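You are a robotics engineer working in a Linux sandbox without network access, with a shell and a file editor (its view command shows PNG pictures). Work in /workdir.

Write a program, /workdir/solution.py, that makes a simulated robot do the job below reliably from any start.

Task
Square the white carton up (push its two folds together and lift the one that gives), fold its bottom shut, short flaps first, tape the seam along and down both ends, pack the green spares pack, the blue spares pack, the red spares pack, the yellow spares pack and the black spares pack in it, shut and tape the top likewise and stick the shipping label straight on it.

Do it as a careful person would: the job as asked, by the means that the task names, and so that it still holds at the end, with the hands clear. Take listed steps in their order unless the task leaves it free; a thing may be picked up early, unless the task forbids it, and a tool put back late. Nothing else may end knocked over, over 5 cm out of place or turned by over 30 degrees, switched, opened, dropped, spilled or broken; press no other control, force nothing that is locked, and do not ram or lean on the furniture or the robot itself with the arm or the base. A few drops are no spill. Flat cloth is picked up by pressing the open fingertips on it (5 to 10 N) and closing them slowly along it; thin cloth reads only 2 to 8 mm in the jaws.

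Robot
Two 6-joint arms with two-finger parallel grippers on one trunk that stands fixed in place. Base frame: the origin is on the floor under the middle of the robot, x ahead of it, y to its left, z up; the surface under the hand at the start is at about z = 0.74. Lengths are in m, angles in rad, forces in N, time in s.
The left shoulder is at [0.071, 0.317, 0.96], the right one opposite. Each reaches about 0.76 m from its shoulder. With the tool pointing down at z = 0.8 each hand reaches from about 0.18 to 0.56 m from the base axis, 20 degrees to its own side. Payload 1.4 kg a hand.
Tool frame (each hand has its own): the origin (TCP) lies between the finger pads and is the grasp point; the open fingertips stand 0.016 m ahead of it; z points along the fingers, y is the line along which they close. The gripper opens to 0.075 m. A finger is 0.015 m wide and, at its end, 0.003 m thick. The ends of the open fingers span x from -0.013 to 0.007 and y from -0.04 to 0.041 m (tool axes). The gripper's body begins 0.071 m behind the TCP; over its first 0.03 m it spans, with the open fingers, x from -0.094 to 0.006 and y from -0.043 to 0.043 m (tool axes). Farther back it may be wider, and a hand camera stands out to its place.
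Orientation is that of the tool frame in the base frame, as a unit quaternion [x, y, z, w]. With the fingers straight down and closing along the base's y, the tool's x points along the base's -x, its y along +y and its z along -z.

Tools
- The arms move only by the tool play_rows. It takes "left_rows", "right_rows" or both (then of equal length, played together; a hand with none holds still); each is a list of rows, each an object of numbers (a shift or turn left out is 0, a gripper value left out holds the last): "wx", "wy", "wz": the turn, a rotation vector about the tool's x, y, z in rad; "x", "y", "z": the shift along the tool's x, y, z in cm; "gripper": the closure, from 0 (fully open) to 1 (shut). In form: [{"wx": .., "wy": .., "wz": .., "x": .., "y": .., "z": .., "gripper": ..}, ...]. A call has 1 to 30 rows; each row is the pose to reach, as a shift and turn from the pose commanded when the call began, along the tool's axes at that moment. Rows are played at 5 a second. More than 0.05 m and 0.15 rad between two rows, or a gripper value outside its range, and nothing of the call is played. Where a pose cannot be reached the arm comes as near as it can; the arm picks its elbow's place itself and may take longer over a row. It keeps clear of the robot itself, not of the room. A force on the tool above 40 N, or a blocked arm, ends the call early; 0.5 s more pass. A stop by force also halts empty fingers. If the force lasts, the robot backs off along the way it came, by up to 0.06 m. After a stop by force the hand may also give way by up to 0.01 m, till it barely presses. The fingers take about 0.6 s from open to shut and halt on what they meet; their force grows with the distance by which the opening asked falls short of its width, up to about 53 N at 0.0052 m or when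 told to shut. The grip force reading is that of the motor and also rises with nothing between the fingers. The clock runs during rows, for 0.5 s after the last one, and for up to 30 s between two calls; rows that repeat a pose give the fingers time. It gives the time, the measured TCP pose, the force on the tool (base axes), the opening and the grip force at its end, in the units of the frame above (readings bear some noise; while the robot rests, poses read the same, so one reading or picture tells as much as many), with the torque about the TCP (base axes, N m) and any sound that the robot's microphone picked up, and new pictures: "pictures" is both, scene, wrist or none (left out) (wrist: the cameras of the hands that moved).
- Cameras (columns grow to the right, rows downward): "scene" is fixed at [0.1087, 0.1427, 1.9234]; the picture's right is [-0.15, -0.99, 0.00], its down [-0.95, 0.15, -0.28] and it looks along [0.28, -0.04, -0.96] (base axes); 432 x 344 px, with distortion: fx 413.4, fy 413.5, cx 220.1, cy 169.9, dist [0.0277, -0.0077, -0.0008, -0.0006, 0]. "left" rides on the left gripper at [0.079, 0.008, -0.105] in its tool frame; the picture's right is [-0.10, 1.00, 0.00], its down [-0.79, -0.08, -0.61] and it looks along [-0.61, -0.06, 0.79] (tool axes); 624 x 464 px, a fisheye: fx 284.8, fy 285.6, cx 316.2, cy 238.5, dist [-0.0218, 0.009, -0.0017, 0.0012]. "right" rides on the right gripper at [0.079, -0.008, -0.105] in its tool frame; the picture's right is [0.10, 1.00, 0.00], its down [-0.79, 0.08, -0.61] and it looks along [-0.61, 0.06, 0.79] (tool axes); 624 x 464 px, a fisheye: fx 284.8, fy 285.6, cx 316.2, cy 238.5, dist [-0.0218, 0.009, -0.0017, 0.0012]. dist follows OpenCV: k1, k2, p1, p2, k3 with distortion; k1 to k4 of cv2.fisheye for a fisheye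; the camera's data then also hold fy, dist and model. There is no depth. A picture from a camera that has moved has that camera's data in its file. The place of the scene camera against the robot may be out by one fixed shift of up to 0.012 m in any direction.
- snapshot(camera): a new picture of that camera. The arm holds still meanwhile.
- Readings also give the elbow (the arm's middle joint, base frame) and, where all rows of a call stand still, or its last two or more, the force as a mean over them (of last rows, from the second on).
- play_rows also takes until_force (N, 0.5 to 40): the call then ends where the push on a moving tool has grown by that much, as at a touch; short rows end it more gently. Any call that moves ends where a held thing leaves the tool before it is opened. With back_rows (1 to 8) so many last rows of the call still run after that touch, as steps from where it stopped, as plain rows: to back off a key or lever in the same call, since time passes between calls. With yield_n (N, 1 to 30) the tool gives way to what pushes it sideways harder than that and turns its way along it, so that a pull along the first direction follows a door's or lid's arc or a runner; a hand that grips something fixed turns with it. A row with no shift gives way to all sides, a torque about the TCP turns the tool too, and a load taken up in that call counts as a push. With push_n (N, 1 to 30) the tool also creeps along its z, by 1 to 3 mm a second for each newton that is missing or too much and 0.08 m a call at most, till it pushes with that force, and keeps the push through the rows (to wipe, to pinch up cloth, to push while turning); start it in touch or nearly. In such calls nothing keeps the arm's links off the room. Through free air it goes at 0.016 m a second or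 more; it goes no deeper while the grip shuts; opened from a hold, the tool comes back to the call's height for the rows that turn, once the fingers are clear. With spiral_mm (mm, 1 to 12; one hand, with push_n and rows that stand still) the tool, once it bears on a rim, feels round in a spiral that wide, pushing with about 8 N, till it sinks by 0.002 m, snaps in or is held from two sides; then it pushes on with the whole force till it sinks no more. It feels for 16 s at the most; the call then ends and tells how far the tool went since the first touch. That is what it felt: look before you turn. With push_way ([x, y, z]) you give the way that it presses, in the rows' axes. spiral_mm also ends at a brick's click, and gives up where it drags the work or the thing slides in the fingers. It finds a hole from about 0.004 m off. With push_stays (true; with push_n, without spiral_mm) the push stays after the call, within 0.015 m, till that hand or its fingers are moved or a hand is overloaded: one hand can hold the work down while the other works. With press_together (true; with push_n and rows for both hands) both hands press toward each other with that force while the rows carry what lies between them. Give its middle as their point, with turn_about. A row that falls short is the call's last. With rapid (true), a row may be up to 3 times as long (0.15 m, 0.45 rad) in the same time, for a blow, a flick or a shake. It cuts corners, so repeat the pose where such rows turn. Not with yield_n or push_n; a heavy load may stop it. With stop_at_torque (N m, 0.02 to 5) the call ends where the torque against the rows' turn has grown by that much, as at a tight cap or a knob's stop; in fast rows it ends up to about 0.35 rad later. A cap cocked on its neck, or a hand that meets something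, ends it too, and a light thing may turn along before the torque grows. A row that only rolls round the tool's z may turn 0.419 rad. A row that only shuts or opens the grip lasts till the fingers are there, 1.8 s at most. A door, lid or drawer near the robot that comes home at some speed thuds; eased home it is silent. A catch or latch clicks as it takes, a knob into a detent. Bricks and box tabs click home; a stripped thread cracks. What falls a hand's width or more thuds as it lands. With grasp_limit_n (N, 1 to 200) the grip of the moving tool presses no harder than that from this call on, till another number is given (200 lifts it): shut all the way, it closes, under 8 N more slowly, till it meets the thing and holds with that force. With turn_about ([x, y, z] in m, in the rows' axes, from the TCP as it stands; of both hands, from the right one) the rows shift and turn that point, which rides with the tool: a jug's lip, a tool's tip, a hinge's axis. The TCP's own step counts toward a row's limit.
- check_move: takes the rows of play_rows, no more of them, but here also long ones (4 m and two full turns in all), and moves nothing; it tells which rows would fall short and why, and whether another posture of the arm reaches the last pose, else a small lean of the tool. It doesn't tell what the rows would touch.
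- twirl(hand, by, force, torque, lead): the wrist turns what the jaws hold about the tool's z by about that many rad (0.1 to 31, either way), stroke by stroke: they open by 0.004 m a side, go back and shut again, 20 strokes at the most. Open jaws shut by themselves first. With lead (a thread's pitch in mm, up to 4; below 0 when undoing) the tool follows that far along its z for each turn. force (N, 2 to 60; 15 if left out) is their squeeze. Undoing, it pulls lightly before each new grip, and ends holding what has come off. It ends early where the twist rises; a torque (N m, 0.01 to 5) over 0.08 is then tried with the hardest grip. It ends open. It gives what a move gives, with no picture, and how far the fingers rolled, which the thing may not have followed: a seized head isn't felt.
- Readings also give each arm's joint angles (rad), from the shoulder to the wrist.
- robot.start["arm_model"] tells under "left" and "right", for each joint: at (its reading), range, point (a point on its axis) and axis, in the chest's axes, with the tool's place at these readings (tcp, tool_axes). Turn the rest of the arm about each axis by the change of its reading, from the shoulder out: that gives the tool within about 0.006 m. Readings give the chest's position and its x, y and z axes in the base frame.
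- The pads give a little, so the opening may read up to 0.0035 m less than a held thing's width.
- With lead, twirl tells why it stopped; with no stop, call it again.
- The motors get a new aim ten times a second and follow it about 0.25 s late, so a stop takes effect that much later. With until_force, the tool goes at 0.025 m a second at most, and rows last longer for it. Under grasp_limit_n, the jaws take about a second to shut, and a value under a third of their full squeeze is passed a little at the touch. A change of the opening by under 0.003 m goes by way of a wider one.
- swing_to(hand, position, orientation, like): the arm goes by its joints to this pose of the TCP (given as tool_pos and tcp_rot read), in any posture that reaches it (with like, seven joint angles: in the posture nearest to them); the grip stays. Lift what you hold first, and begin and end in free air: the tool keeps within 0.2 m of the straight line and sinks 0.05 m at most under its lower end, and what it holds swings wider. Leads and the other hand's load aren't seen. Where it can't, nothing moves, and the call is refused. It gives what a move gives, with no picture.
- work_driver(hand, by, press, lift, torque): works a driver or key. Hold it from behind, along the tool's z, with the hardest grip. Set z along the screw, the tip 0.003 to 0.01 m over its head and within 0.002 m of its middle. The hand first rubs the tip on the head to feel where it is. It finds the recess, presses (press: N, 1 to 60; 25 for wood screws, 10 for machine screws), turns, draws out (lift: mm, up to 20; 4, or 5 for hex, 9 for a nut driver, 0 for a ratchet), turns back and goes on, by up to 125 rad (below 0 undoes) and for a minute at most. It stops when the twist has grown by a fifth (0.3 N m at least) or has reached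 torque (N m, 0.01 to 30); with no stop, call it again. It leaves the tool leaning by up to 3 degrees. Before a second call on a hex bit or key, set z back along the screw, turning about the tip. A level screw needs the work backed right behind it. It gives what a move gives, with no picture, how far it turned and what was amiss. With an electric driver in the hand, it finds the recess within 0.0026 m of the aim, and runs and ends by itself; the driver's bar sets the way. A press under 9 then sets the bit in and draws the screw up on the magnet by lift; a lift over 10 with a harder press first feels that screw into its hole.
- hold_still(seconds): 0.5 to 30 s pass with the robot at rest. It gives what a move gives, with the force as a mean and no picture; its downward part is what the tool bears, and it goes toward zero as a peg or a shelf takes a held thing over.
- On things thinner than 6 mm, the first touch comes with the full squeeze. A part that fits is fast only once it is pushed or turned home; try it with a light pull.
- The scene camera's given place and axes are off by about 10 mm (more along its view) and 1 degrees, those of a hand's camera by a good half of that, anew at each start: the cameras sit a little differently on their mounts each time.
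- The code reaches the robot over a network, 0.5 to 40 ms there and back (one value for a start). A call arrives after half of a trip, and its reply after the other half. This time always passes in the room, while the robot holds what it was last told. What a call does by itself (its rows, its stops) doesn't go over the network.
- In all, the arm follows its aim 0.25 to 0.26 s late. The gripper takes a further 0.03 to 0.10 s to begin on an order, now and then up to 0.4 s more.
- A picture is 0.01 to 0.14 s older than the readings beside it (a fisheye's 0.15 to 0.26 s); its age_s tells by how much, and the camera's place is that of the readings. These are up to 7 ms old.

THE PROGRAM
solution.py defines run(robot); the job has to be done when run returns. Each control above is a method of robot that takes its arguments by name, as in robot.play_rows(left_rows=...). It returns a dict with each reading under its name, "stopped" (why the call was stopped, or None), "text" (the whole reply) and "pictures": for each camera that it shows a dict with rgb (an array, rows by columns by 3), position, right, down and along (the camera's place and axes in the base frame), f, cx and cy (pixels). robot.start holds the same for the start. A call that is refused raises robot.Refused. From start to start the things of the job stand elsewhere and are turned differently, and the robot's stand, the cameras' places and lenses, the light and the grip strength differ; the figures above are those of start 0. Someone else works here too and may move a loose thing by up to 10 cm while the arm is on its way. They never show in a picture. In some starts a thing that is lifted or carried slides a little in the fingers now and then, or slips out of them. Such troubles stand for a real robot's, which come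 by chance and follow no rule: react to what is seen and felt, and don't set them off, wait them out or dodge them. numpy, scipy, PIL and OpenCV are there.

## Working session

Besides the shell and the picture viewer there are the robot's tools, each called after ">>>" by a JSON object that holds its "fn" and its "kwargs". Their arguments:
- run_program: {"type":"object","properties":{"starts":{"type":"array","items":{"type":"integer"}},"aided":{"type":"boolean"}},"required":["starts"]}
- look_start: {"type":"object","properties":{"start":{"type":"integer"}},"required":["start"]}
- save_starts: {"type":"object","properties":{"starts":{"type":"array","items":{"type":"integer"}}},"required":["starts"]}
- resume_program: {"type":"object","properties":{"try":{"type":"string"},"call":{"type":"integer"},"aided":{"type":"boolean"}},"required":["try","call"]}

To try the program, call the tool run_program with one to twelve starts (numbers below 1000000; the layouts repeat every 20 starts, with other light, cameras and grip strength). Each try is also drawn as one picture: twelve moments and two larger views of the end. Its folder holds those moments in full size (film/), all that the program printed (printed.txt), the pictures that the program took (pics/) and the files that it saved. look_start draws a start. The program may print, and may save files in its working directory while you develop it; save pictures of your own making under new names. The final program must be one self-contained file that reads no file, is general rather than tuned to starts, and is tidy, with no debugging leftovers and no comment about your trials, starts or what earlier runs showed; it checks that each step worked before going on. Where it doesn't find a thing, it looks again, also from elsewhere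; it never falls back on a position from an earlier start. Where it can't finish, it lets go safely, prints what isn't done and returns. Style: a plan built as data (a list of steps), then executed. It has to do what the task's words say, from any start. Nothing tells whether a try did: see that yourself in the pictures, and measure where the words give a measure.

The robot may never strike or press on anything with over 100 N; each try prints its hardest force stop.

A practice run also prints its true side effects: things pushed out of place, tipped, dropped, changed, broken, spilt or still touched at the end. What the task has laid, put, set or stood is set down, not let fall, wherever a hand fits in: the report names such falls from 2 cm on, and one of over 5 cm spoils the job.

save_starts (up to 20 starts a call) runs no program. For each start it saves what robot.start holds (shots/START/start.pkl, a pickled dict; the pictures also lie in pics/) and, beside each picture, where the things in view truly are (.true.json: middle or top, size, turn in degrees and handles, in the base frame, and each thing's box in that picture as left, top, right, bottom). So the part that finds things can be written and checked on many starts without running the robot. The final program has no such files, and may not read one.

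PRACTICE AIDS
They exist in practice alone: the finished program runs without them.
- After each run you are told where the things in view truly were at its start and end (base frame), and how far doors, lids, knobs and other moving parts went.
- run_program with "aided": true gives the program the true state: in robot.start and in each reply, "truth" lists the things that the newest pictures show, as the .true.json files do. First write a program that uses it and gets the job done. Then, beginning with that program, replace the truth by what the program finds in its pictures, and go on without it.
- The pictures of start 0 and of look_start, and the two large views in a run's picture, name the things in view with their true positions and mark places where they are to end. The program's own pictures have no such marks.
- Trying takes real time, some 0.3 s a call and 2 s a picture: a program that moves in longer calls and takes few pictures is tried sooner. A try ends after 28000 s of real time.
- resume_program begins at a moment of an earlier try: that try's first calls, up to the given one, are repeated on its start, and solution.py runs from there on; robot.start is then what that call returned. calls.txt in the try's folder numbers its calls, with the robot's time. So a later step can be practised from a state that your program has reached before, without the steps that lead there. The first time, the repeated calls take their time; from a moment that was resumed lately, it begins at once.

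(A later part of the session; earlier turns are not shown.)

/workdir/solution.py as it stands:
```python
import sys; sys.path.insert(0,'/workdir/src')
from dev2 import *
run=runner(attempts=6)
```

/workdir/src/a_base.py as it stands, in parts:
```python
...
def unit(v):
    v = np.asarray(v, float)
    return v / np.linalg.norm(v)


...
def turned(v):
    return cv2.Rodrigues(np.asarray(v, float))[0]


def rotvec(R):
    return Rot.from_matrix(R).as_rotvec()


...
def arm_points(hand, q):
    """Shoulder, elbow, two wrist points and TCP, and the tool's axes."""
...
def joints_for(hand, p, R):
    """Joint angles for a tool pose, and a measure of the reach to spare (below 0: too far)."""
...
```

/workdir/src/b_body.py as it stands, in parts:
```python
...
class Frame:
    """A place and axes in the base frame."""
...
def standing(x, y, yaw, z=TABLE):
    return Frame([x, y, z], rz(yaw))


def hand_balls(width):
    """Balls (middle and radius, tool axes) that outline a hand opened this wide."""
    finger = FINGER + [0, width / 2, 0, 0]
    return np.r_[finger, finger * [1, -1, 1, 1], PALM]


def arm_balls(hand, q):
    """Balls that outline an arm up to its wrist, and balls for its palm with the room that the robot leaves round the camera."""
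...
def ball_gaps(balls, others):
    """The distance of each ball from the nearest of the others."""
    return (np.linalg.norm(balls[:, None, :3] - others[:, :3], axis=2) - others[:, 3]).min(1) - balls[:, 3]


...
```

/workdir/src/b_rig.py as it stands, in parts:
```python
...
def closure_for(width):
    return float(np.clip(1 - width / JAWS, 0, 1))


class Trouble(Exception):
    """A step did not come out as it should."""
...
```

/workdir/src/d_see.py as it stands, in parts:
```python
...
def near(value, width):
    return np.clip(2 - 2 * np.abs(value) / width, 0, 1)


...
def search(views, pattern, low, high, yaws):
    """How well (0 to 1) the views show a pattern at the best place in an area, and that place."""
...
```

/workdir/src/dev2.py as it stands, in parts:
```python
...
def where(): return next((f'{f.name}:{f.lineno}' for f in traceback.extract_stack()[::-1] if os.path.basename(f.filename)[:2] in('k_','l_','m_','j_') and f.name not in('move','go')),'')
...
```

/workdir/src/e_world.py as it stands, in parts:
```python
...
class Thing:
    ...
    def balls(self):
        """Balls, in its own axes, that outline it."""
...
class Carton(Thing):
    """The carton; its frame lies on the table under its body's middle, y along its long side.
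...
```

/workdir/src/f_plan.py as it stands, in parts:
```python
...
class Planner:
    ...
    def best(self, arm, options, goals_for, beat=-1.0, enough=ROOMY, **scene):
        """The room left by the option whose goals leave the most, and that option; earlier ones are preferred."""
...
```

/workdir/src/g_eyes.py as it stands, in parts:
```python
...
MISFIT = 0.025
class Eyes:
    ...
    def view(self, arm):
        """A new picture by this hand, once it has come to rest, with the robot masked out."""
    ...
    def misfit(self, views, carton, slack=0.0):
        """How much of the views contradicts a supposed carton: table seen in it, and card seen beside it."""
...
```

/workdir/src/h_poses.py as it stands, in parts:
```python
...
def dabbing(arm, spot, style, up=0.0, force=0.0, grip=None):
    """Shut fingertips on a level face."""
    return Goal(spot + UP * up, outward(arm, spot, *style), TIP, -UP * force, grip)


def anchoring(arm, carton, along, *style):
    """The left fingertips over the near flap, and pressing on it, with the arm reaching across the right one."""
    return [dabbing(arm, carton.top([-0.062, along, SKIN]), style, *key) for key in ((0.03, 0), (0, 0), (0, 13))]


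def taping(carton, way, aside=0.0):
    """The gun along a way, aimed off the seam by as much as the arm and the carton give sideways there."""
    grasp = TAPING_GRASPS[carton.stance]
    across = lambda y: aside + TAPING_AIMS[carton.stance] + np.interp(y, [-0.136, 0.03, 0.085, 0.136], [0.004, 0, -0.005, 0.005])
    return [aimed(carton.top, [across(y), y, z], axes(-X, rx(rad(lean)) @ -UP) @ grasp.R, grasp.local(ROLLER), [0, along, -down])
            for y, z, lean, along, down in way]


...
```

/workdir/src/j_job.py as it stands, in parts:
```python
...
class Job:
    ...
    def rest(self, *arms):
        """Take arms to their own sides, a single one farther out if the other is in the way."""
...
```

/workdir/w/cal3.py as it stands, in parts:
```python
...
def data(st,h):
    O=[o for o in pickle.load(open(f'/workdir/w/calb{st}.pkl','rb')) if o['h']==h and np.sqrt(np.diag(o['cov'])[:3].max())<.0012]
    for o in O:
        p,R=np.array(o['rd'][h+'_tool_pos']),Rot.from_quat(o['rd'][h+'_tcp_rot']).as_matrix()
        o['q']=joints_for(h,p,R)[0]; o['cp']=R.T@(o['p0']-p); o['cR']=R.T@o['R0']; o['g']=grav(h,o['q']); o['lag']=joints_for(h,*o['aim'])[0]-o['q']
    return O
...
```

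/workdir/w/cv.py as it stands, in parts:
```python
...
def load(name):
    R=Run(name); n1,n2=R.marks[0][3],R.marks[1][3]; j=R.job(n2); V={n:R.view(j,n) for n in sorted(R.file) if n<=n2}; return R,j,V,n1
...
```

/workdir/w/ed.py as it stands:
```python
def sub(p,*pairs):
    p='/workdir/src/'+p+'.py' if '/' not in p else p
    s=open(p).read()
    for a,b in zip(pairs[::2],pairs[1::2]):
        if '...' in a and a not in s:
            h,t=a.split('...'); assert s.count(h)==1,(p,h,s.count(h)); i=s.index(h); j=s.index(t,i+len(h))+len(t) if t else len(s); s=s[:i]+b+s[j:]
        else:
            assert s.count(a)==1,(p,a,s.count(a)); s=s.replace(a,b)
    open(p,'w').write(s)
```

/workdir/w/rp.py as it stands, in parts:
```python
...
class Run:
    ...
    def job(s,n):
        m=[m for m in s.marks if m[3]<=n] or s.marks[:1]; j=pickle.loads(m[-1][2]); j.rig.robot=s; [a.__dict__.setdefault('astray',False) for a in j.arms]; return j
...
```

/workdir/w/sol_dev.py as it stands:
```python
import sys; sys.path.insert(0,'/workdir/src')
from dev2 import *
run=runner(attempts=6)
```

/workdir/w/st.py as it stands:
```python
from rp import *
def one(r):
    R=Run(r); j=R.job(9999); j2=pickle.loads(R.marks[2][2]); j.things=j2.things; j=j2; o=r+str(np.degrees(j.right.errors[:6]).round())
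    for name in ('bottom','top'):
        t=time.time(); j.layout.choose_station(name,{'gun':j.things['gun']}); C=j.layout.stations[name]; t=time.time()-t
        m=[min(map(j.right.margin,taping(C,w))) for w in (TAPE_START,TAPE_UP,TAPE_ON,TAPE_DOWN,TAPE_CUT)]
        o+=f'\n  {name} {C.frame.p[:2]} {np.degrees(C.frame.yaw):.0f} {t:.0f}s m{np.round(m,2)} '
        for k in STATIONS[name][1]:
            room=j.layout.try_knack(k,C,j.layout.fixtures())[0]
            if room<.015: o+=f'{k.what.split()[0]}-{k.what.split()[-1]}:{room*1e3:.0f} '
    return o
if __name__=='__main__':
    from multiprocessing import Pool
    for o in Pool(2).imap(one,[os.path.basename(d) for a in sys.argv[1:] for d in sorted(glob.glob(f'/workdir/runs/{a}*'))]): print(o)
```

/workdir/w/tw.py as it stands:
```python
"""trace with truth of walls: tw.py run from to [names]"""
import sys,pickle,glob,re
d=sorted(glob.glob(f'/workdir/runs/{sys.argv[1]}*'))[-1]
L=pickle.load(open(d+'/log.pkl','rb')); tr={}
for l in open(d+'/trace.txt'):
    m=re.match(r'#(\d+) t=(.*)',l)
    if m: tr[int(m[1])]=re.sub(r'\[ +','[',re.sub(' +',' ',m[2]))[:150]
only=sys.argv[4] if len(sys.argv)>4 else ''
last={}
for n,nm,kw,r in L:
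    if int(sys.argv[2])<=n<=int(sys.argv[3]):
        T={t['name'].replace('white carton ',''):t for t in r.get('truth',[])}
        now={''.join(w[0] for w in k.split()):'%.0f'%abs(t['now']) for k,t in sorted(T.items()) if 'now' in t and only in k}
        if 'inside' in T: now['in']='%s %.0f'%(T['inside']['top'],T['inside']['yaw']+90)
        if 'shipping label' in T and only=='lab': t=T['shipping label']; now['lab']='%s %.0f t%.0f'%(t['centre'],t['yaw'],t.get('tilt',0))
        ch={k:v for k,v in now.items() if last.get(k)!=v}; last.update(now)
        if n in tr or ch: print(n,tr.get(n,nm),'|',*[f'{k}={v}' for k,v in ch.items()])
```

```bash
cd /workdir/w; python tw.py 094_start67 238 262 zzz| cut -c1-190; python tw.py 094_start64 252 257 zzz | cut -c1-160; python st.py 094 | cut -c1-260
```

```text
238 425 hold_seam:232 L e[6 -10 -4] F[0 -1 24] w74.2 m0.09 R e[2 -4 -2] F[1 0 -2] w0.0 m0.40  | in=[0.463, -0.089, 0.921] -3
239 427 tape_seam:279 R e[-1 2 -1] F[2 -2 -1] w0.0 m0.50  |
243 435 take:62 R e[-1 2 2] F[-3 0 0] w46.9 m0.36  | in=[0.462, -0.089, 0.921] -3
246 438 take:64 R e[-1 0 -1] F[1 0 0] w46.9 m0.38  |
247 439 take:65 R e[-1 0 -2] F[3 0 1] w21.8 m0.38  |
248 440 take:69 R e[2 0 0] F[0 0 -7] w21.8 m0.38  |
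249 447 tape_seam:286 R e[0 2 -2] F[2 -1 -4] w21.8 m0.34  | in=[0.462, -0.088, 0.921] -3
250 449 roll:257 R e[-2 6 -1] F[-1 -8 -2] w21.8 m0.33 L e[5 -13 -4] F[0 2 24] w74.2 m0.09  |
251 play_rows | in=[0.459, -0.088, 0.92] -3
252 459 roll:257 R e[2 -3 0] F[0 -1 5] w21.8 m0.51 L e[3 -10 -6] F[-1 0 23] w74.6 m0.09 rip, rip, rip  |
253 461 tape_seam:292 L e[3 -1 0] F[4 -1 1] w74.9 m0.28  | in=[0.468, -0.089, 0.921] -3
254 466 stand_by:251 L e[-1 -1 -2] F[4 0 2] w0.0 m0.55  |
255 play_rows | in=[0.471, -0.089, 0.921] -3
256 474 tape_seam:294 R e[6 11 1] F[-3 -4 4] w21.8 m0.56  |
257 482 tape_seam:295 L e[-1 -1 1] F[0 1 0] w0.0 m0.57  |
258 484 tape_seam:296 L e[-3 4 -2] F[-1 1 19] w0.0 m0.69  |
259 485 roll:257 R e[0 0 0] F[3 7 -1] w21.8 m0.57 L e[0 0 0] F[-1 0 6] w0.0 m0.69 stopped in row 7 (left hand): the arm was blocked (hand on something out | in=[0.472, -0.089, 0.921] -3
261 487 let_go:114 L e[1 1 2] F[-2 3 0] w7.9 m0.69  | in=[0.473, -0.091, 0.921] -2
262 489 let_go:115 L e[1 1 2] F[-4 5 -2] w7.9 m0.52  |
252 play_rows | in=[0.45, -0.053, 0.921] 3
253 479 tape_seam:294 R e[6 10 2] F[-2 -4 3] w21.8 m0.53  |
254 484 tape_seam:295 L e[-1 0 2] F[-1 1 0] w0.0 m0.72  | in=[0.449, -0.053, 0.921] 3
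255 486 tape_seam:296 L e[-3 4 -2] F[-2 1 24] w0.0 m0.83  | in=[0.454, -0.053, 0.921] 3
256 491 roll:257 R e[0 0 0] F[0 0 -1] w21.8 m0.29 L e[0 0 0] F[-2 1 22] w0.0 m0.83 rip  | in=[0.456, -0.053, 0.921] 3
094_start57[ 0.  1.  2. -3.  2.  1.]
  bottom [ 0.45 -0.02] 10 1s m[0.34 0.52 0.65 0.39 0.58] pinch-flap:11 pinch-flap:12 hold-down:15 
  top [ 0.49 -0.1 ] 0 1s m[0.25 0.41 0.48 0.38 0.5 ] pinch-flap:12 pinch-flap:13 hold-down:14 clamp-carton:9 
094_start58[ 0.  1.  1.  2.  0. -0.]
  bottom [ 0.47 -0.08] 4 1s m[0.3  0.47 0.59 0.58 0.51] pinch-flap:2 fold-flap:13 hold-down:12 
  top [ 0.49 -0.1 ] 0 1s m[0.21 0.37 0.42 0.38 0.44] pinch-flap:11 hold-down:14 clamp-carton:3 
094_start60[-0.  1.  1.  4. -0. -1.]
  bottom [ 0.47 -0.04] 10 2s m[0.27 0.46 0.58 0.54 0.5 ] pinch-flap:-3 hold-down:11 
  top [ 0.49 -0.1 ] 0 2s m[0.18 0.34 0.4  0.39 0.42] pinch-flap:9 hold-down:9 clamp-carton:2 
094_start61[ 1.  0.  1. -0.  1. -1.]
  bottom [ 0.47 -0.08] 4 1s m[0.33 0.5  0.63 0.56 0.55] pinch-flap:6 fold-flap:14 hold-down:12 
  top [ 0.47 -0.1 ] 0 1s m[0.23 0.33 0.42 0.41 0.44] pinch-flap:3 pinch-flap:7 clamp-carton:4 
094_start62[ 1.  1.  0. -2.  2. -1.]
  bottom [ 0.47 -0.04] 10 1s m[0.36 0.54 0.68 0.47 0.63] pinch-flap:10 hold-down:14 
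  top [ 0.49 -0.08] 4 1s m[0.3  0.46 0.51 0.36 0.53] pinch-flap:12 clamp-carton:9 clamp-carton:13 
094_start63[ 0.  1.  1. -1.  2. -2.]
  bottom [ 0.47 -0.04] 10 2s m[0.36 0.54 0.68 0.48 0.63] pinch-flap:2 
  top [ 0.49 -0.1 ] 0 1s m[0.29 0.42 0.48 0.34 0.5 ] run-gun:9 pinch-flap:11 hold-down:12 clamp-carton:7 clamp-carton:7 
094_start64[ 0.  0.  1. -1. -1.  4.]
  bottom [ 0.45 -0.06] 4 1s m[0.35 0.44 0.56 0.37 0.47] pinch-flap:12 pinch-flap:7 hold-down:13 
  top [ 0.47 -0.1 ] 0 1s m[0.25 0.33 0.38 0.37 0.4 ] pinch-flap:10 pinch-flap:6 fold-flap:12 hold-down:14 clamp-carton:-3 
094_start65[ 0.  0.  2.  0.  0. -1.]
  bottom [ 0.47 -0.04] 10 2s m[0.32 0.51 0.64 0.52 0.57] pinch-flap:8 
  top [ 0.49 -0.1 ] 0 1s m[0.23 0.38 0.43 0.4  0.45] run-gun:10 pinch-flap:14 clamp-carton:12 clamp-carton:8 
094_start66[ 0.  1. -0.  4. -0. -2.]
  bottom [ 0.47 -0.04] 10 2s m[0.29 0.48 0.6  0.5  0.53] pinch-flap:2 hold-down:11 clamp-carton:6 
  top [ 0.49 -0.1 ] 0 1s m[0.21 0.35 0.42 0.4  0.43] run-gun:8 pinch-flap:13 pinch-flap:11 hold-flaps:14 clamp-carton:7 clamp-carton:15 
094_start67[-0.  1. -0. -3. -1.  2.]
  bottom [ 0.47 -0.1 ] 0 2s m[0.39 0.48 0.61 0.42 0.52] pinch-flap:14 pinch-flap:-2 hold-down:9 
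  top [ 0.47 -0.1 ] 0 2s m[0.31 0.36 0.41 0.32 0.43] run-gun:10 pinch-flap:6 pinch-flap:-2 hold-down:12 clamp-carton:-12 
```

```bash
cd /workdir/w; cat > e5.py <<'E'
from ed import sub
sub('g_eyes','''        """See from where the hands are that the carton is still there: by...had been")''','''        """See from where the hands are that the carton is still there, unless a better look has since settled that doubt."""
        carton = self.things["carton"]
        settled = self.doubted not in (None, carton) and carton.off(self.doubted) < 0.008
        if not settled and self.misfit([self.view(arm) for arm in arms], carton, 0.006) > MISFIT:
            self.doubted = carton
            raise Trouble("the carton was not where it had been")''')
E
python e5.py; sed -n '/^class Eyes/,/def view/p' ../src/g_eyes.py; cat anc5.py
```

```text
class Eyes:
    """Looks with the hands' cameras and keeps the places of the things up to date."""

    def __init__(self, planner):
        self.planner, self.rig, self.things = planner, planner.rig, planner.things
        self.table_colours = {}

    def view(self, arm):
exec(open('anc2.py').read().split("for r,n in")[0])
def pair(A,B):
    d=np.linalg.norm(A[:,None,:3]-B[:,:3],axis=2)-A[:,3:]-B[:,3]; o=[]
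    for i in np.argsort(d.min(1))[:2]: jn=d[i].argmin(); o.append(f'L{i}-R{jn} {d[i,jn]:.3f}')
    return o
def gh(hand,p,R,w):
    q=joints_for(hand,p,R)[0]; return np.r_[arm_balls(hand,q),Frame(p,R).balls(hand_balls(w))]
for d in sorted(glob.glob('/workdir/runs/0[89][0-9]_*')):
    log=pickle.load(open(d+'/log.pkl','rb')) if os.path.exists(d+'/log.pkl') else []; told=None; low=[]; cam=[]
    for n,name,kw,rep in log:
        if 'left_tool_pos' not in rep: continue
        rd={h:(np.array(rep[h+'_tool_pos']),Rot.from_quat(rep[h+'_tcp_rot']).as_matrix()) for h in SIDE}
        if told is None: told=dict(rd)
        if name=='swing_to': told[kw['hand']]=(np.array(kw['position']),Rot.from_quat(kw['orientation']).as_matrix())
        if name=='play_rows':
            N=max(len(kw.get(h+'_rows',[])) for h in SIDE); m=re.search(r'row (\d+): the arm would meet the other',rep['text']); cur=dict(told); best=(1,)
            for i in range(int(m[1]) if m else N):
                for h in SIDE:
                    if h+'_rows' in kw: w=kw[h+'_rows'][i]; cur[h]=(told[h][0]+told[h][1]@[w['x'],w['y'],w['z']]/100,told[h][1]@turned([w['wx'],w['wy'],w['wz']]))
                A,B=[gh(h,*cur[h],rep[h+'_gripper_width']) for h in SIDE]
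                Bf=np.vstack([np.linspace(B[0],B[4],20),np.linspace(B[5],B[9],20),B[4:]]); k=ball_gaps(Bf,A[43:]).argmin(); g=ball_gaps(Bf,A[43:]).min()
                if g<.021: cam.append((round(g,3),n,i+1,'FAIL' if m and i==int(m[1])-1 else '',k,unit(cur['left'][1].T@(Bf[k,:3]-A[43,:3])).round(2).tolist()))
                if 0: print(d[-11:],n,'row',i+1,pair(A,B),re.findall('short by [^)]*',rep['text']) if i==int(m[1])-1 else 'ok')
                else: best=min(best,(ball_gaps(A,B).min(),n,pair(A,B)[0]))
            told=cur; low.append(best)
            if m: break
            if rep['stopped']: told=dict(rd)
    [print(d[-11:],c) for c in [min(c for c in cam if c[1]==n) for n in sorted({c[1] for c in cam})]]
```

```bash
cd /workdir/w; python - <<'E'
from ed import sub
sub('g_eyes','''        self.table_colours = {}
''','''        self.table_colours, self.doubted = {}, None
''')
sub('dev2',"job.__dict__.setdefault('fallen',{});","job.eyes.__dict__.setdefault('doubted',None); job.__dict__.setdefault('fallen',{});")
E
cat > meet.py <<'E'
"""meet.py GLOB: commanded arm-arm gaps (nominal model) at failing rows and the closest passes"""
from rp import *
import re
def gh(hand,p,R,w):
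    q=joints_for(hand,p,R)[0]; B=arm_balls(hand,q)[0]
    return np.r_[np.linspace(B[0],B[1],2),np.linspace(B[1],B[3],8),B[4:5],np.linspace(B[5],B[9],13),B[10:],Frame(p,R).balls(hand_balls(w))]
NAMES=['sh']*2+['up']*8+['elb']+[f'fore{i}' for i in range(13)]+['hous0','hous1']+[f'fin{i%10}' for i in range(20)]+[f'palm{i}' for i in range(6)]+['mot0','mot1','knuck','br0','br1','cam']
def pair(A,B,k=1):
    d=np.linalg.norm(A[:,None,:3]-B[:,:3],axis=2)-A[:,3:]-B[:,3]
    return ' '.join(f'L{NAMES[i]}-R{NAMES[d[i].argmin()]} {d[i].min()*1000:.0f}' for i in np.argsort(d.min(1))[:k])
def commanded(d):
    log=pickle.load(open(d+'/log.pkl','rb')); told=None
    for n,name,kw,rep in log:
        if 'left_tool_pos' not in rep: continue
        rd={h:(np.array(rep[h+'_tool_pos']),Rot.from_quat(rep[h+'_tcp_rot']).as_matrix()) for h in SIDE}
        if told is None: told=dict(rd)
        if name=='swing_to': told[kw['hand']]=(np.array(kw['position']),Rot.from_quat(kw['orientation']).as_matrix())
        if name=='play_rows':
            N=max(len(kw.get(h+'_rows',[])) for h in SIDE); rows=[]
            for i in range(N):
                cur=dict(told)
                for h in SIDE:
                    if h+'_rows' in kw: w=kw[h+'_rows'][i]; cur[h]=(told[h][0]+told[h][1]@[w['x'],w['y'],w['z']]/100,told[h][1]@turned([w['wx'],w['wy'],w['wz']]))
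                rows.append(cur)
            yield n,rows,rep,rd
            told=dict(rd) if rep['stopped'] else dict(cur)
if __name__=='__main__':
  for d in sorted(glob.glob(f'/workdir/runs/{sys.argv[1]}*')):
    if not os.path.exists(d+'/log.pkl'): continue
    low=[]
    for n,rows,rep,rd in commanded(d):
        m=re.search(r'row (\d+): the arm would meet the other',rep['text']); G=lambda cur:[gh(h,*cur[h],rep[h+'_gripper_width']) for h in SIDE]
        if m: print(d[-11:],n,'row',m[1],'FAIL',pair(*G(rows[int(m[1])-1]),3),'| before',pair(*G(rows[max(int(m[1])-2,0)])),'| read',pair(*G(rd)))
        else:
            g=min((ball_gaps(*G(c)).min(),i) for i,c in list(enumerate(rows))[::-2])
            if g[0]<.016: low.append(f'{n}:'+pair(*G(rows[g[1]])))
    print(d[-11:],'ok',*low,sep=' ; ')
E
python meet.py 094; python - <<'E'
import pickle
L=pickle.load(open('/workdir/runs/094_start67/log.pkl','rb'))
for e in L:
    if e[0] in (259,): print(e[3]['text'][:700]); print(*[{k:round(v,2) for k,v in r.items()} for r in e[2]['left_rows'][:8:3]],sep='\n')
    if e[0] in (258,): print(*[{k:round(v,2) for k,v in r.items()} for r in e[2]['left_rows']],sep='\n')
    if e[0]==304: print(e[3]['text'][:500])
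E
```

```text
094_start57 ; ok
094_start58 ; ok ; 232:Lfore7-Rfore5 15 ; 233:Lfore6-Rfore5 6 ; 459:Lfore6-Rfore4 9 ; 460:Lfore5-Rfore4 5 ; 509:Lfore6-Rfore4 5 ; 510:Lfore6-Rfore4 2
094_start60 ; ok ; 252:Lfore4-Rhous0 10 ; 253:Lfore3-Rhous0 7 ; 488:Lfore5-Rfore4 9 ; 489:Lfore5-Rfore4 4
094_start61 ; ok ; 71:Lhous1-Rfin6 -29
094_start62 ; ok ; 253:Lfore7-Rfore6 13 ; 464:Lfore4-Rfore6 10
094_start63 ; ok ; 255:Lfore7-Rfore6 11 ; 456:Lfore6-Rfore5 13 ; 457:Lfore5-Rfore5 4
094_start64 256 row 22 FAIL Lfore8-Rfore3 11 Lfore7-Rfore3 12 Lfore9-Rfore3 13 | before Lfore8-Rfore3 10 | read Lfore8-Rfore3 16
094_start64 301 row 24 FAIL Lfore8-Rfore3 15 Lfore7-Rfore3 15 Lfore9-Rfore2 16 | before Lfore8-Rfore3 13 | read Lfore8-Rfore3 19
094_start64 ; ok ; 255:Lfore8-Rfore4 6 ; 300:Lfore8-Rfore4 6 ; 305:Lcam-Rfore6 12 ; 345:Lfore7-Rfore4 9 ; 346:Lfore7-Rfore4 4 ; 552:Lfore6-Rfore3 9 ; 553:Lfore5-Rfore3 5
094_start65 ; ok ; 241:Lfore3-Rhous0 12
094_start66 ; ok ; 242:Lfore5-Rhous0 13 ; 243:Lfore3-Rhous0 10 ; 471:Lfore6-Rfore5 15 ; 472:Lfore5-Rfore5 7
094_start67 304 row 20 FAIL Lcam-Rfore1 24 Lbr1-Rfore0 52 Lelb-Rhous0 77 | before Lcam-Rfore0 28 | read Lcam-Rfore0 28
094_start67 347 row 7 FAIL Lfore8-Rfore3 4 Lfore7-Rfore3 4 Lfore9-Rfore3 7 | before Lfore8-Rfore3 4 | read Lfore8-Rfore3 8
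094_start67 ; ok ; 258:Lfore8-Rfore4 0 ; 259:Lfore7-Rfore4 -6 ; 261:Lfore8-Rfore3 8 ; 346:Lfore8-Rfore4 2 ; 349:Lfore9-Rfore2 16 ; 391:Lfore9-Rfore5 4 ; 392:Lfore8-Rfore5 -6 ; 394:Lfore9-Rfore4 8
{'x': -0.05, 'y': -0.24, 'z': 0.4, 'wx': 0.01, 'wy': -0.02, 'wz': -0.01}
{'x': 0.36, 'y': -0.25, 'z': 1.03, 'wx': 0.01, 'wy': -0.02, 'wz': -0.01}
{'x': 0.76, 'y': -0.27, 'z': 1.66, 'wx': 0.01, 'wy': -0.02, 'wz': -0.01}
{'x': 1.23, 'y': -0.28, 'z': 2.37, 'wx': 0.01, 'wy': -0.02, 'wz': -0.01}
{'x': 4.18, 'y': 0.45, 'z': 3.08, 'wx': -0.01, 'wy': 0.1, 'wz': 0.03}
clock: 485.4
left_tool_pos: [0.3891, -0.0554, 0.9506]
left_tcp_rot: [0.083, 0.953, -0.021, 0.292]
left_contact_force: [-1.3, 0.5, 6.4]
left_torque: [0.09, 0.1, 0.0]
left_gripper_width: 0.0
left_finger_force: 34.4
left_joint angles: [0.904, 0.545, 0.0, 1.29, 0.846, 1.96, 0.639]
left_elbow: [0.1571, 0.1771, 1.186]
right_tool_pos: [0.487, 0.1616, 1.0516]
right_tcp_rot: [-0.416, 0.544, -0.368, 0.629]
right_contact_force: [3.3, 6.8, -1.2]
right_torque: [-0.25, 0.05, -0.01]
right_gripper_width: 0.0218
right_finger_force: 51.6
right_joint angles: [1.082, 0.918, 0.0, 1.178, -0.634, 2.527, -1.272]
right_elbow: [0.1678, -0.097, 1.1199]
left joints allow a turn about the tool's z of: [0.0, -1.047]
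righ
{'x': -0.04, 'y': -0.1, 'z': -0.0, 'wx': 0.0, 'wy': -0.0, 'wz': -0.0}
{'x': -0.14, 'y': -0.4, 'z': -0.02, 'wx': 0.02, 'wy': -0.0, 'wz': -0.01}
{'x': -0.25, 'y': -0.7, 'z': -0.03, 'wx': 0.03, 'wy': -0.01, 'wz': -0.01}
clock: 586.4
left_tool_pos: [0.4121, -0.13, 1.203]
left_tcp_rot: [0.09, 0.821, -0.23, 0.515]
left_contact_force: [1.1, -1.3, 3.0]
left_torque: [0.0, -0.02, -0.01]
left_gripper_width: 0.0
left_finger_force: 36.3
left_joint angles: [0.97, 0.485, 0.0, 0.745, 0.749, 1.981, 0.482]
left_elbow: [0.1411, 0.1821, 1.194]
left hand out of reach, approached as far as the arm can: row 20 (row 20: the arm would meet the other arm; short by 0.035 m and 0.087 rad)
right_tool_pos: [0.4774, 0.148, 1.0558]
right_t
```

```bash
cd /workdir; cat > w/exp_meet.py <<'E'
import sys; sys.path.insert(0,'/workdir/src')
from dev2 import *
def gh(hand,p,R,w):
    q=joints_for(hand,p,R)[0]; B=arm_balls(hand,q)[0]
    return np.r_[B[:5],np.linspace(B[5],B[9],9),B[10:],Frame(p,R).balls(hand_balls(w))]
def ok(hand,p,R):
    q,s=joints_for(hand,p,R); return min((q-Q_LOW).min(),(Q_HIGH-q).min(),s)>.05
def run(robot):
    job=Job(robot); L,R=job.arms; rng=np.random.default_rng(int(robot.start['left_tool_pos'][0]*1e4)); data=[]
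    C=Carton(standing(.47,-.04,rad(10)),'on flaps',shut=90)
    job.things['carton']=C; job.rest(L,R)
    job.go({L:dabbing(L,np.array([.33,.5,1.0]),(28,20,-55),grip=1)})
    job.go({R:taping(C,TAPE_DOWN[3:4])[0].but(grip=closure_for(.022))})
    job.go({L:anchoring(L,C,.03,28,20,-55)[0].but(UP*.06)})
    def row(a,p,Rm): return dict(zip(("x","y","z","wx","wy","wz"),map(float,[*(100*a.told[1].T@(p-a.told[0])),*rotvec(a.told[1].T@Rm)])))
    t0=time.time(); k=0
    while len(data)<500 and time.time()-t0<400:
        c=Carton(standing(rng.uniform(.43,.5),rng.uniform(-.1,.0),rad(rng.uniform(-3,14))),['on flaps','upright'][rng.integers(2)],shut=90)
        keys=taping(c,TAPE_ON[-1:]+TAPE_DOWN); g=keys[rng.integers(len(keys))]
        pr,Rr=g.p+rng.normal(0,.012,3),g.R@turned(rng.normal(0,.08,3))
        if not ok('right',pr,Rr): continue
        B=gh('right',pr,Rr,.022)
        a=anchoring(L,c,rng.uniform(-.03,.07),rng.uniform(10,45),rng.uniform(-15,35),rng.uniform(-80,0))[0]
        d=unit(rng.normal(0,1,3)+[-.5,0,-.5]); p0=a.p+rng.normal(0,.03,3)+UP*.04
        s=np.linspace(0,.12,25); gaps=np.array([ball_gaps(gh('left',p0+d*x,a.R,0),B).min() if ok('left',p0+d*x,a.R) else np.nan for x in s])
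        if not gaps[0]>.03 or not (gaps<-.012).any(): continue
        e=np.argmax(gaps<-.012)
        if np.isnan(gaps[:e]).any(): continue
        b=max(np.argmax(gaps<.04)-1,0); xs=np.linspace(s[b],s[e],27)
        lr=[row(L,*L.told),row(L,p0+UP*.03,a.R),row(L,p0,a.R)]+[row(L,p0+d*x,a.R) for x in xs]
        try: r=robot.check_move(left_rows=lr,right_rows=[row(R,pr,Rr)]*30)
        except robot.Refused as ex: print(ex); break
        if k<2: print(r['text'][:500], list(r))
        k+=1
        m=re.search(r'row (\d+): the arm would meet the other',r['text']); i=int(m[1])-4 if m else 27
        if i<0: continue
        qs=[joints_for('left',p0+d*xs[j],a.R)[0] if 0<=j<27 else None for j in (i-1,i)]
        data.append((*qs,joints_for('right',pr,Rr)[0]))
    print(k,len(data),sum(d[0] is None for d in data),sum(d[1] is None for d in data),time.time()-t0); pickle.dump(data,open('meet.pkl','wb'))
E
cp w/exp_meet.py solution.py
```

```text
(no output)
```

>>> {"fn": "run_program", "kwargs": {"starts": [0], "aided": true}}

```text
start 0: the program ran to its end; ended at 55 s after 554 calls; force stops 0; side effects: none; picture: runs/095_start0/film.png
truly, at the start (base frame, m): white carton middle [0.366, 0.153, 0.742], turned -73.0 degrees; spares pack middle [0.649, 0.178, 0.76], turned 89.0 degrees; white carton inside top [0.323, 0.14, 0.828], turned -73.0 degrees; spares pack middle [0.455, 0.547, 0.756], turned 20.0 degrees; spares pack middle [0.442, 0.365, 0.753], turned -110.0 degrees; spares pack middle [0.551, 0.447, 0.755], turned -124.0 degrees; spares pack middle [0.594, 0.312, 0.752], turned -43.0 degrees; shipping label middle [0.622, -0.415, 0.815], turned -126.0 degrees; white carton back bottom flap middle [0.324, -0.037, 0.752],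 turned to 0.0 degrees (shut 90.0, open 0.0); white carton back wall middle [0.414, -0.01, 0.752], turned to 178.0 degrees (shut 90.0, open 0.0); white carton front bottom flap middle [0.276, 0.126, 0.742], turned to 0.0 degrees (shut 90.0, open 0.0); white carton left bottom flap middle [0.269, 0.161, 0.749], turned to 0.0 degrees (shut 90.0, open 0.0); white carton back top flap middle [0.504, 0.017, 0.752], turned to 0.0 degrees (shut 90.0, open 0.0); white carton left wall middle [0.356, 0.187, 0.749], turned to 2.0 degrees (shut 90.0, open 0.0); white carton front top flap middle [0.456, 0.18, 0.742], turned to 0.0 degrees (shut 90.0, open 0.0); red tape gun middle [0.463, -0.256, 0.769], turned 2.0 degrees
truly, at the end (base frame, m): white carton middle [0.366, 0.153, 0.742], turned -73.0 degrees; spares pack middle [0.649, 0.178, 0.76], turned 89.0 degrees; white carton inside top [0.323, 0.14, 0.828], turned -73.0 degrees; spares pack middle [0.455, 0.547, 0.756], turned 20.0 degrees; spares pack middle [0.442, 0.365, 0.753], turned -110.0 degrees; spares pack middle [0.551, 0.447, 0.755], turned -124.0 degrees; spares pack middle [0.594, 0.312, 0.752], turned -43.0 degrees; shipping label middle [0.622, -0.415, 0.815], turned -126.0 degrees; white carton back wall middle [0.414, -0.01, 0.752], turned to 178.0 degrees (shut 90.0, open 0.0); white carton left top flap middle [0.442, 0.212, 0.749], turned to 0.0 degrees (shut 90.0, open 0.0); white carton back bottom flap middle [0.324, -0.037, 0.752], turned to 0.0 degrees (shut 90.0, open 0.0); white carton front top flap middle [0.456, 0.18, 0.742], turned to 0.0 degrees (shut 90.0, open 0.0); white carton left wall middle [0.356, 0.187, 0.749], turned to 2.0 degrees (shut 90.0, open 0.0); white carton back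 top flap middle [0.504, 0.017, 0.752], turned to 0.0 degrees (shut 90.0, open 0.0); white carton front bottom flap middle [0.276, 0.126, 0.742], turned to 0.0 degrees (shut 90.0, open 0.0); white carton left bottom flap middle [0.269, 0.161, 0.749], turned to 0.0 degrees (shut 90.0, open 0.0)
truly, parts that move: white carton back bottom flap turns from 90 (shut) to 0 (open) degrees: 0 at the start, 0 to 0 on the way, 0 at the end; white carton back wall turns from 90 (shut) to 0 (open) degrees: 178 at the start, 178 to 178 on the way, 178 at the end; white carton front bottom flap turns from 90 (shut) to 0 (open) degrees: 0 at the start, 0 to 0 on the way, 0 at the end; white carton left bottom flap turns from 90 (shut) to 0 (open) degrees: 0 at the start, 0 to 0 on the way, 0 at the end; white carton back top flap turns from 90 (shut) to 0 (open) degrees: 0 at the start, 0 to 0 on the way, 0 at the end; white carton left wall turns from 90 (shut) to 0 (open) degrees: 2 at the start, 2 to 2 on the way, 2 at the end; white carton front top flap turns from 90 (shut) to 0 (open) degrees: 0 at the start, 0 to 0 on the way, 0 at the end; white carton left top flap turns from 90 (shut) to 0 (open) degrees: 0 at the start, 0 to 0 on the way, 0 at the end
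left hand would fall short: row 22, 23, 24, 25, 26, 27, 28, 29, 30 (row 22: the arm would meet the other arm; short by 0.004 m and 0.0 rad; no clear posture reaches the last pose from here; it does with the tool turned by [-0.122, -0.227, 0.052] rad about the base axes) ['stopped', 'text', 'left hand would fall short', 'truth', 'pictures']
left hand would fall short: row 17, 18, 19, 20, 21, 22, 23, 24, 25, 26, 27, 28, 29, 30 (row 17: the arm would meet the other arm; short by 0.003 m and 0.0 rad; no clear posture reaches the last pose from here) ['stopped', 'text', 'left hand would fall short', 'truth', 'pictures']
548 500 0 10 167.83089137077332
```

```bash
cd /workdir/w; cp sol_dev.py ../solution.py; cp ../runs/095_start0/meet.pkl .; cat > q.py <<'E'
from meet import *
from collections import defaultdict
D=pickle.load(open('meet.pkl','rb')); S=defaultdict(list)
def B(h,q,w): P,R=arm_points(h,q); return gh(h,P[4],R,w)
for a,b,r in D:
    if b is None: S['none'].append(0); continue
    n,g=pair(B('left',(a+b)/2,0),B('right',r,.022)).split(); S[re.sub(r'fore(\d+)',lambda m:'fore%d'%(int(m[1])//3),n)].append(int(g))
for n,g in sorted(S.items(),key=lambda x:-len(x[1]))[:26]: print(n,len(g),np.percentile(g,[0,25,50,75,100]))
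E
python q.py; grep -n "^UPPER\|^CRANK\|FORE" ../src/a_base.py | head -3
```

```text
Lcam-Rfore2 43 [-5.   6.5 10.  15.5 29. ]
Lcam-Relb 43 [-12.   -1.    6.   13.5  32. ]
Lcam-Rfore1 43 [-12.   -8.5  -6.   -3.5  33. ]
Lelb-Rhous0 38 [-14.    -9.    -6.5   -2.25   5.  ]
Lfore3-Rfore0 34 [18. 26. 27. 30. 37.]
Lfore2-Rfore0 34 [ 7.  15.  18.5 23.  30. ]
Lfore3-Rfore1 28 [-10.    -2.5    2.     9.75  26.  ]
Lelb-Rhous1 22 [-15.    -8.75  -3.     0.75   9.  ]
Lcam-Rfore0 20 [-9.  -4.   6.5 14.  36. ]
Lfore3-Rfore2 18 [ 3.   5.  11.  13.5 16. ]
Lfore3-Rhous0 15 [ 3.  4.  6.  9. 13.]
Lup-Rhous0 13 [-6. -1.  1.  1.  5.]
Lcam-Rfore3 12 [ 2.   7.  10.  10.5 13. ]
Lelb-Rfore1 11 [-8.  -4.5  6.   6.5 16. ]
Lelb-Rfore2 11 [-16. -10.  -9.  -5.   2.]
none 10 [0. 0. 0. 0. 0.]
Lfore2-Rfore1 10 [-14.    -1.75   1.5    6.5   18.  ]
Lup-Rhous1 8 [1.   2.75 5.   6.   7.  ]
Lfore2-Rhous0 8 [-9.    1.75  5.    6.25  7.  ]
Lfore4-Rfore2 7 [ 2.  8.  8. 11. 12.]
Lfore1-Rfore0 7 [ 5.  17.  19.  19.5 21. ]
Lbr1-Rfore1 7 [-13.   -2.5   2.    3.5  13. ]
Lknuck-Rfore2 6 [-5.   5.5  7.5  9.5 11. ]
Lpalm5-Rcam 6 [-10.    -2.5   -0.5    3.75   8.  ]
Lknuck-Rfore1 6 [-8.  -6.  -2.5  5.5 16. ]
Lfore4-Rfore1 5 [-5. -2.  2.  5. 16.]
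13:UPPER, FORE, FORE_BEND, WRIST, HAND, CRANK = 0.264, 0.2522, 0.2401, 0.074, 0.1663, 0.044
69:    wrist = elbow + turn @ ry(q[1] + q[2] - FORE_BEND)[:, 2] * FORE
88:    c = (r * r + h * h - UPPER ** 2 - FORE ** 2) / (2 * UPPER * FORE)
```

```bash
cd /workdir/w; cat > fitarm.py <<'E'
import os; os.environ['OMP_NUM_THREADS']=os.environ['OPENBLAS_NUM_THREADS']='1'
from meet import *
from scipy.optimize import least_squares
np.set_printoptions(precision=3,suppress=True,linewidth=150)
D=sum((pickle.load(open(f,'rb')) for f in glob.glob('meet*.pkl')),[]); free=np.array([d[1] is None for d in D])
def frames(h,q):
    (sh,el,wr,kn,tcp),R=arm_points(h,q); s=rz(q[0])
    return [np.c_[s@ry(q[1]),el],np.c_[s@ry(q[1]+q[2]),el],np.c_[s@ry(q[1]+q[2]+q[3]),kn],np.c_[R*[1,SIDE[h],1],tcp]]
FL=np.array([frames('left',a if b is None else (a+b)/2) for a,b,r in D]); FR=np.array([frames('right',r) for a,b,r in D])
def model(M,link,jac=False):
    h=np.c_[M[:,:3],np.ones(len(M))]
    A=np.einsum('nkij,kj->nki',FL[:,link],h); B=np.einsum('nkij,kj->nki',FR[:,link],h)
    v=A[:,:,None]-B[:,None]; dist=np.linalg.norm(v,axis=3); d=(dist-M[:,3][:,None]-M[:,3]).reshape(len(D),-1)
    k=d.argmin(1); n=np.arange(len(D)); i,j=np.divmod(k,len(M)); g=d[n,k]; act=~free|(g<0)
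    if not jac: return g*act,i,j
    u=v[n,i,j]/dist[n,i,j][:,None]; J=np.zeros((len(D),len(M),4))
    J[n,i,:3]+=np.einsum('ni,nij->nj',u,FL[n,link[i],:,:3]); J[n,j,:3]-=np.einsum('ni,nij->nj',u,FR[n,link[j],:,:3]); J[n,i,3]-=1; J[n,j,3]-=1
    return J.reshape(len(D),-1)*act[:,None]
def trial(seed):
    rng=np.random.default_rng(seed); nf=3+seed%4
    I=[(0,0,0,-.07,.038),(0,0,0,0,.05)]+[(1,-.06,0,z,.045) for z in np.linspace(.04,.23,nf)]+[(2,-.064,0,-.032,.033),(2,-.066,0,0,.033),(3,-CRANK,0,-HAND,.035),(3,-CRANK,0,-.11,.033),(3,.087,0,-.12,.028),(3,.03,0,-.128,.01),(3,0,.03,-.082,.011),(3,0,-.03,-.082,.011)]
    link=np.array([i[0] for i in I]); M0=np.array([i[1:] for i in I]); best=(9,None)
    for it in range(25):
        M=(M0 if best[1] is None else best[1])+rng.normal(0,.012,M0.shape)*(rng.random((len(M0),1))<.3)*[1,1,1,.3]
        r=least_squares(lambda x:np.r_[model(x.reshape(-1,4),link)[0],.08*(x-M0.ravel())],M.ravel(),lambda x:np.r_[model(x.reshape(-1,4),link,1),.08*np.eye(M0.size)],loss='soft_l1',f_scale=.002,max_nfev=30)
        if r.cost<best[0]: best=(r.cost,r.x.reshape(-1,4))
    return best[0],best[1],link
if __name__=='__main__':
    from multiprocessing import Pool
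    res=Pool(2).map(trial,range(8)); print([round(r[0]*1e4,1) for r in res]); c,M,link=min(res,key=lambda r:r[0]); g,i,j=model(M,link)
    print(np.percentile(g,[0,2,16,50,84,98,100])*1000)
    for k in range(len(M)): print(link[k],M[k],(i==k).sum(),(j==k).sum())
E
time python fitarm.py
```

```text
[np.float64(17.6), np.float64(15.6), np.float64(13.0), np.float64(12.5), np.float64(18.5), np.float64(15.0), np.float64(13.3), np.float64(13.1)]
[-19.41   -7.372  -2.336   0.037   2.483   6.643  18.2  ]
0 [-0.023 -0.026 -0.067  0.064] 55 0
0 [-0.022 -0.009 -0.001  0.065] 46 29
1 [-0.059  0.072  0.069  0.043] 6 10
1 [-0.067 -0.02   0.042  0.041] 0 161
1 [-0.056  0.007  0.103  0.034] 1 36
1 [-0.027 -0.028  0.139  0.006] 14 13
1 [-0.055 -0.     0.187  0.048] 81 121
1 [-0.052 -0.015  0.243  0.043] 98 14
2 [-0.061  0.011 -0.019  0.041] 0 76
2 [-0.09   0.01  -0.001  0.02 ] 0 33
3 [-0.046 -0.003 -0.186  0.042] 34 1
3 [-0.048 -0.002 -0.105  0.027] 0 1
3 [ 0.102  0.017 -0.123  0.008] 70 0
3 [ 0.087  0.007 -0.128  0.014] 89 5
3 [-0.004  0.038 -0.095  0.004] 6 0
3 [ 0.    -0.03  -0.082  0.011] 0 0
real	0m20.764s
user	0m27.925s
sys	0m10.971s
```

```bash
cd /workdir/w; cat > fitarm2.py <<'E'
from fitarm import *
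def seg(p,q,r,s):
    d1,d2,w=q-p,s-r,p-r; dot=lambda a,b:(a*b).sum(-1); a,e,f,c,b=dot(d1,d1)+1e-12,dot(d2,d2)+1e-12,dot(d2,w),dot(d1,w),dot(d1,d2)
    u=np.clip((b*f-c*e)/(a*e-b*b+1e-14),0,1); t=np.clip((b*u+f)/e,0,1); u=np.clip((b*t-c)/a,0,1); return u,t,w+d1*u[...,None]-d2*t[...,None]
def cmodel(M,link,jac=False):
    P=[np.einsum('nkij,kj->nki',F[:,link],np.c_[M[:,k:k+3],np.ones(len(M))]) for F in (FL,FR) for k in (0,3)]
    s,t,v=seg(P[0][:,:,None],P[1][:,:,None],P[2][:,None],P[3][:,None]); dist=np.linalg.norm(v,axis=3); d=(dist-M[:,6][:,None]-M[:,6]).reshape(len(D),-1)
    k=d.argmin(1); n=np.arange(len(D)); i,j=np.divmod(k,len(M)); g=d[n,k]; act=~free|(g<0)
    if not jac: return g*act,i,j
    u=v[n,i,j]/dist[n,i,j][:,None]; J=np.zeros((len(D),len(M),7)); s,t=s[n,i,j][:,None],t[n,i,j][:,None]
    a=np.einsum('ni,nij->nj',u,FL[n,link[i],:,:3]); b=-np.einsum('ni,nij->nj',u,FR[n,link[j],:,:3])
    J[n,i]+=np.c_[a*(1-s),a*s,-np.ones(len(D))]; J[n,j]+=np.c_[b*(1-t),b*t,-np.ones(len(D))]
    return J.reshape(len(D),-1)*act[:,None]
def ctrial(seed):
    rng=np.random.default_rng(seed)
    I=[(0,0,0,-.26,0,0,0,.05),(1,-.06,0,.04,-.06,0,.24,.045),(1,0,0,0,-.05,0,.04,.04),(2,-.064,0,-.032,-.066,0,0,.033),(3,-CRANK,0,-HAND,-CRANK,0,-.1,.035),(3,.087,-.01,-.12,.087,.01,-.12,.025)]
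    if seed%2: I+=[(0,0,-.02,0,0,.02,0,.045),(1,-.06,-.02,.24,-.06,.02,.24,.035),(3,0,0,-.128,.06,0,-.128,.01)]
    link=np.array([i[0] for i in I]); M0=np.array([i[1:] for i in I]); best=(9,None)
    for it in range(60):
        M=(M0 if best[1] is None else best[1])+rng.normal(0,.02,M0.shape)*(rng.random((len(M0),1))<.3)*[1,1,1,1,1,1,.3]
        r=least_squares(lambda x:np.r_[cmodel(x.reshape(-1,7),link)[0],.04*(x-M0.ravel())],M.ravel(),lambda x:np.r_[cmodel(x.reshape(-1,7),link,1),.04*np.eye(M0.size)],loss='soft_l1',f_scale=.002,max_nfev=25)
        if r.cost<best[0]: best=(r.cost,r.x.reshape(-1,7))
    return best[0],best[1],link
if __name__=='__main__':
    from multiprocessing import Pool
    res=Pool(2).map(ctrial,range(8)); print([round(float(r[0])*1e4,1) for r in res])
    for c,M,link in sorted(res,key=lambda r:r[0])[:2]:
        g,i,j=cmodel(M,link); print(np.percentile(g,[0,2,16,50,84,98,100])*1000)
        for k in range(len(M)): print(link[k],M[k],(i==k).sum(),(j==k).sum())
E
time python fitarm2.py
```

```text
[16.7, 9.7, 15.8, 12.7, 15.4, 12.3, 25.6, 9.8]
[-16.792  -5.535  -2.024  -0.015   2.093   6.587  10.653]
0 [-0.022 -0.002 -0.257  0.012 -0.004 -0.035  0.035] 66 1
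1 [-0.055  0.007  0.04  -0.04  -0.001  0.218  0.034] 92 70
1 [-0.021  0.032 -0.    -0.067 -0.013  0.043  0.05 ] 26 175
2 [-0.061  0.004 -0.027 -0.067  0.005 -0.004  0.034] 0 111
3 [-0.038  0.007 -0.182 -0.079 -0.031 -0.082  0.03 ] 25 2
3 [ 0.102  0.016 -0.115  0.089  0.006 -0.127  0.009] 106 2
0 [ 0.004 -0.03   0.005  0.007 -0.002 -0.001  0.039] 12 18
1 [-0.064 -0.007  0.18  -0.047 -0.016  0.244  0.037] 112 121
3 [-0.002  0.051 -0.147  0.14   0.05  -0.166 -0.03 ] 61 0
[-16.397  -5.405  -1.977  -0.008   2.063   6.442  10.819]
0 [-0.023 -0.    -0.26   0.012 -0.005 -0.032  0.035] 67 0
1 [-0.055  0.006  0.04  -0.041 -0.001  0.218  0.034] 92 74
1 [-0.02   0.028  0.    -0.066 -0.014  0.042  0.05 ] 28 166
2 [-0.061  0.003 -0.028 -0.068  0.005 -0.005  0.035] 0 113
3 [-0.039  0.004 -0.185 -0.063  0.022 -0.136  0.031] 26 2
3 [ 0.088  0.006 -0.126  0.102  0.016 -0.114  0.009] 109 2
0 [-0.    -0.028  0.003 -0.014  0.026  0.025  0.044] 7 24
1 [-0.048 -0.016  0.245 -0.064 -0.007  0.18   0.036] 110 119
3 [-0.002  0.051 -0.149  0.139  0.049 -0.164 -0.03 ] 61 0
real	0m49.734s
user	1m12.732s
sys	0m14.204s
```

```bash
cd /workdir/w; cat > fitarm3.py <<'E'
from fitarm import *
C8=np.array(list(product((-1.,1),repeat=3))); E=np.array([(a,b) for i,a in enumerate(C8) for b in C8[:i] if np.abs(a-b).sum()==2])
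def rel(A,B): return np.concatenate([np.einsum('naji,nbjk->nabik',B[...,:3],A[...,:3]),np.einsum('naji,nabj->nabi',B[...,:3],A[:,None,:,:,3]-B[:,:,None,:,3])[...,None]],-1)
T=[rel(FL,FR),rel(FR,FL)]
def sdf(p,m): d=np.abs(p-m[...,:3])-np.abs(m[...,3:6]); return np.linalg.norm(np.maximum(d,0),axis=-1)+np.minimum(d.max(-1),0)
def closest(M,link):
    best=np.full(len(D),9.); arg=np.zeros((len(D),6))
    for s,i,j in product((0,1),range(len(M)),range(len(M))):
        t=T[s][:,link[j],link[i]]; near=np.where(sdf(t[...,:3]@M[i,:3]+t[...,3],M[j])-np.linalg.norm(M[i,3:6])-M[i,6]-M[j,6]<.03)[0]
        if not len(near): continue
        U=np.vstack([np.linspace(a,b,2+int(np.linalg.norm((a-b)*M[i,3:6])/.008)) for a,b in E]); t=t[near]
        d=sdf((M[i,:3]+U*M[i,3:6])@t[...,:3].transpose(0,2,1)+t[:,None,:,3],M[j])-M[i,6]-M[j,6]; k=d.argmin(1); g=d.min(1); b=g<best[near]
        best[near[b]]=g[b]; arg[near[b]]=np.c_[np.tile([s,i,j],(b.sum(),1)),U[k[b]]]
    return best,arg
def local(M,link,arg):
    s,i,j=arg[:,:3].astype(int).T; n=np.arange(len(D)); t=np.where(s[:,None,None],T[1][n,link[j],link[i]],T[0][n,link[j],link[i]])
    g=sdf(np.einsum('nij,nj->ni',t[...,:3],M[i,:3]+arg[:,3:]*M[i,3:6])+t[...,3],M[j])-M[i,6]-M[j,6]; return np.clip(g*(~free|(g<0)),-.05,.05)
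def btrial(seed):
    rng=np.random.default_rng(seed)
    I=[(0,0,0,-.13,.02,.03,.16,.015),(1,-.055,0,.14,.02,.02,.12,.015),(1,-.03,0,.02,.05,.025,.04,.015),(2,-.04,0,-.02,.04,.02,.04,.015),(3,-CRANK,0,-.14,.02,.02,.05,.015),(3,.08,0,-.12,.015,.015,.01,.012),(1,-.06,0,.23,.025,.03,.03,.015)]
    link=np.array([i[0] for i in I]); M0=np.array([i[1:] for i in I]); best=(9,None)
    for it in range(10):
        M=(M0 if best[1] is None else best[1])+rng.normal(0,.008,M0.shape)*(rng.random((len(M0),1))<.4)
        for _ in range(9):
            arg=closest(M,link)[1]; M1=M.ravel()
            M=least_squares(lambda x:np.r_[local(x.reshape(-1,7),link,arg),.03*(x-M0.ravel()),.15*(x-M1)],M1,loss='soft_l1',f_scale=.002,max_nfev=5).x.reshape(-1,7)
        g,arg=closest(M,link); c=np.mean(np.abs(local(M,link,arg)))
        if c<best[0]: best=(c,M,arg)
    return *best,link
if __name__=='__main__':
    from multiprocessing import Pool
    res=Pool(2).map(btrial,range(4)); print([round(float(r[0])*1e3,2) for r in res]); c,M,arg,link=min(res,key=lambda r:r[0])
    print(np.percentile(local(M,link,arg),[0,2,16,50,84,98,100])*1000)
    for k in range(len(M)): print(link[k],M[k],(arg[:,1:3]==k).sum())
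E
time python fitarm3.py
```

```text
[0.31, 0.24, 0.33, 0.21]
[-0.486 -0.412 -0.223 -0.066  0.224  0.737  2.181]
0 [ 0.01  -0.034 -0.124  0.025  0.059  0.161 -0.012] 66
1 [-0.072 -0.045  0.137  0.079  0.026  0.147 -0.013] 581
1 [-0.043 -0.007  0.044  0.048  0.062  0.026 -0.013] 36
2 [-0.032  0.019 -0.023  0.074  0.055  0.022 -0.013] 73
3 [-0.023  0.011 -0.164  0.02   0.051  0.044 -0.013] 48
3 [ 0.092  0.023 -0.107  0.023  0.024  0.037 -0.012] 104
1 [-0.043  0.032  0.234  0.063  0.07   0.026 -0.013] 92
real	1m0.099s
user	1m41.320s
sys	0m8.605s
```

```bash
cd /workdir/w; sed -i 's/-M\[i,6\]-M\[j,6\]/-np.abs(M[i,6])-np.abs(M[j,6])/g; s/for it in range(10)/for it in range(24)/' fitarm3.py; time python fitarm3.py
```

```text
[3.55, 3.4, 3.14, 3.78]
[-19.357 -10.394  -4.126  -0.462   3.26    9.088  17.69 ]
0 [ 0.013 -0.016 -0.126  0.013  0.043  0.158  0.004] 76
1 [-0.051 -0.021  0.126  0.001  0.037  0.141 -0.   ] 197
1 [-0.039 -0.014  0.032  0.063  0.035  0.02  -0.   ] 191
2 [-0.04   0.001 -0.004  0.058  0.02   0.037 -0.001] 103
3 [-0.046 -0.013 -0.166  0.017  0.025  0.052  0.012] 49
3 [ 0.071  0.014 -0.111 -0.033  0.001  0.027  0.   ] 170
1 [-0.064 -0.003  0.223  0.008  0.005  0.046  0.037] 214
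real	1m46.818s
user	3m7.841s
sys	0m16.581s
```

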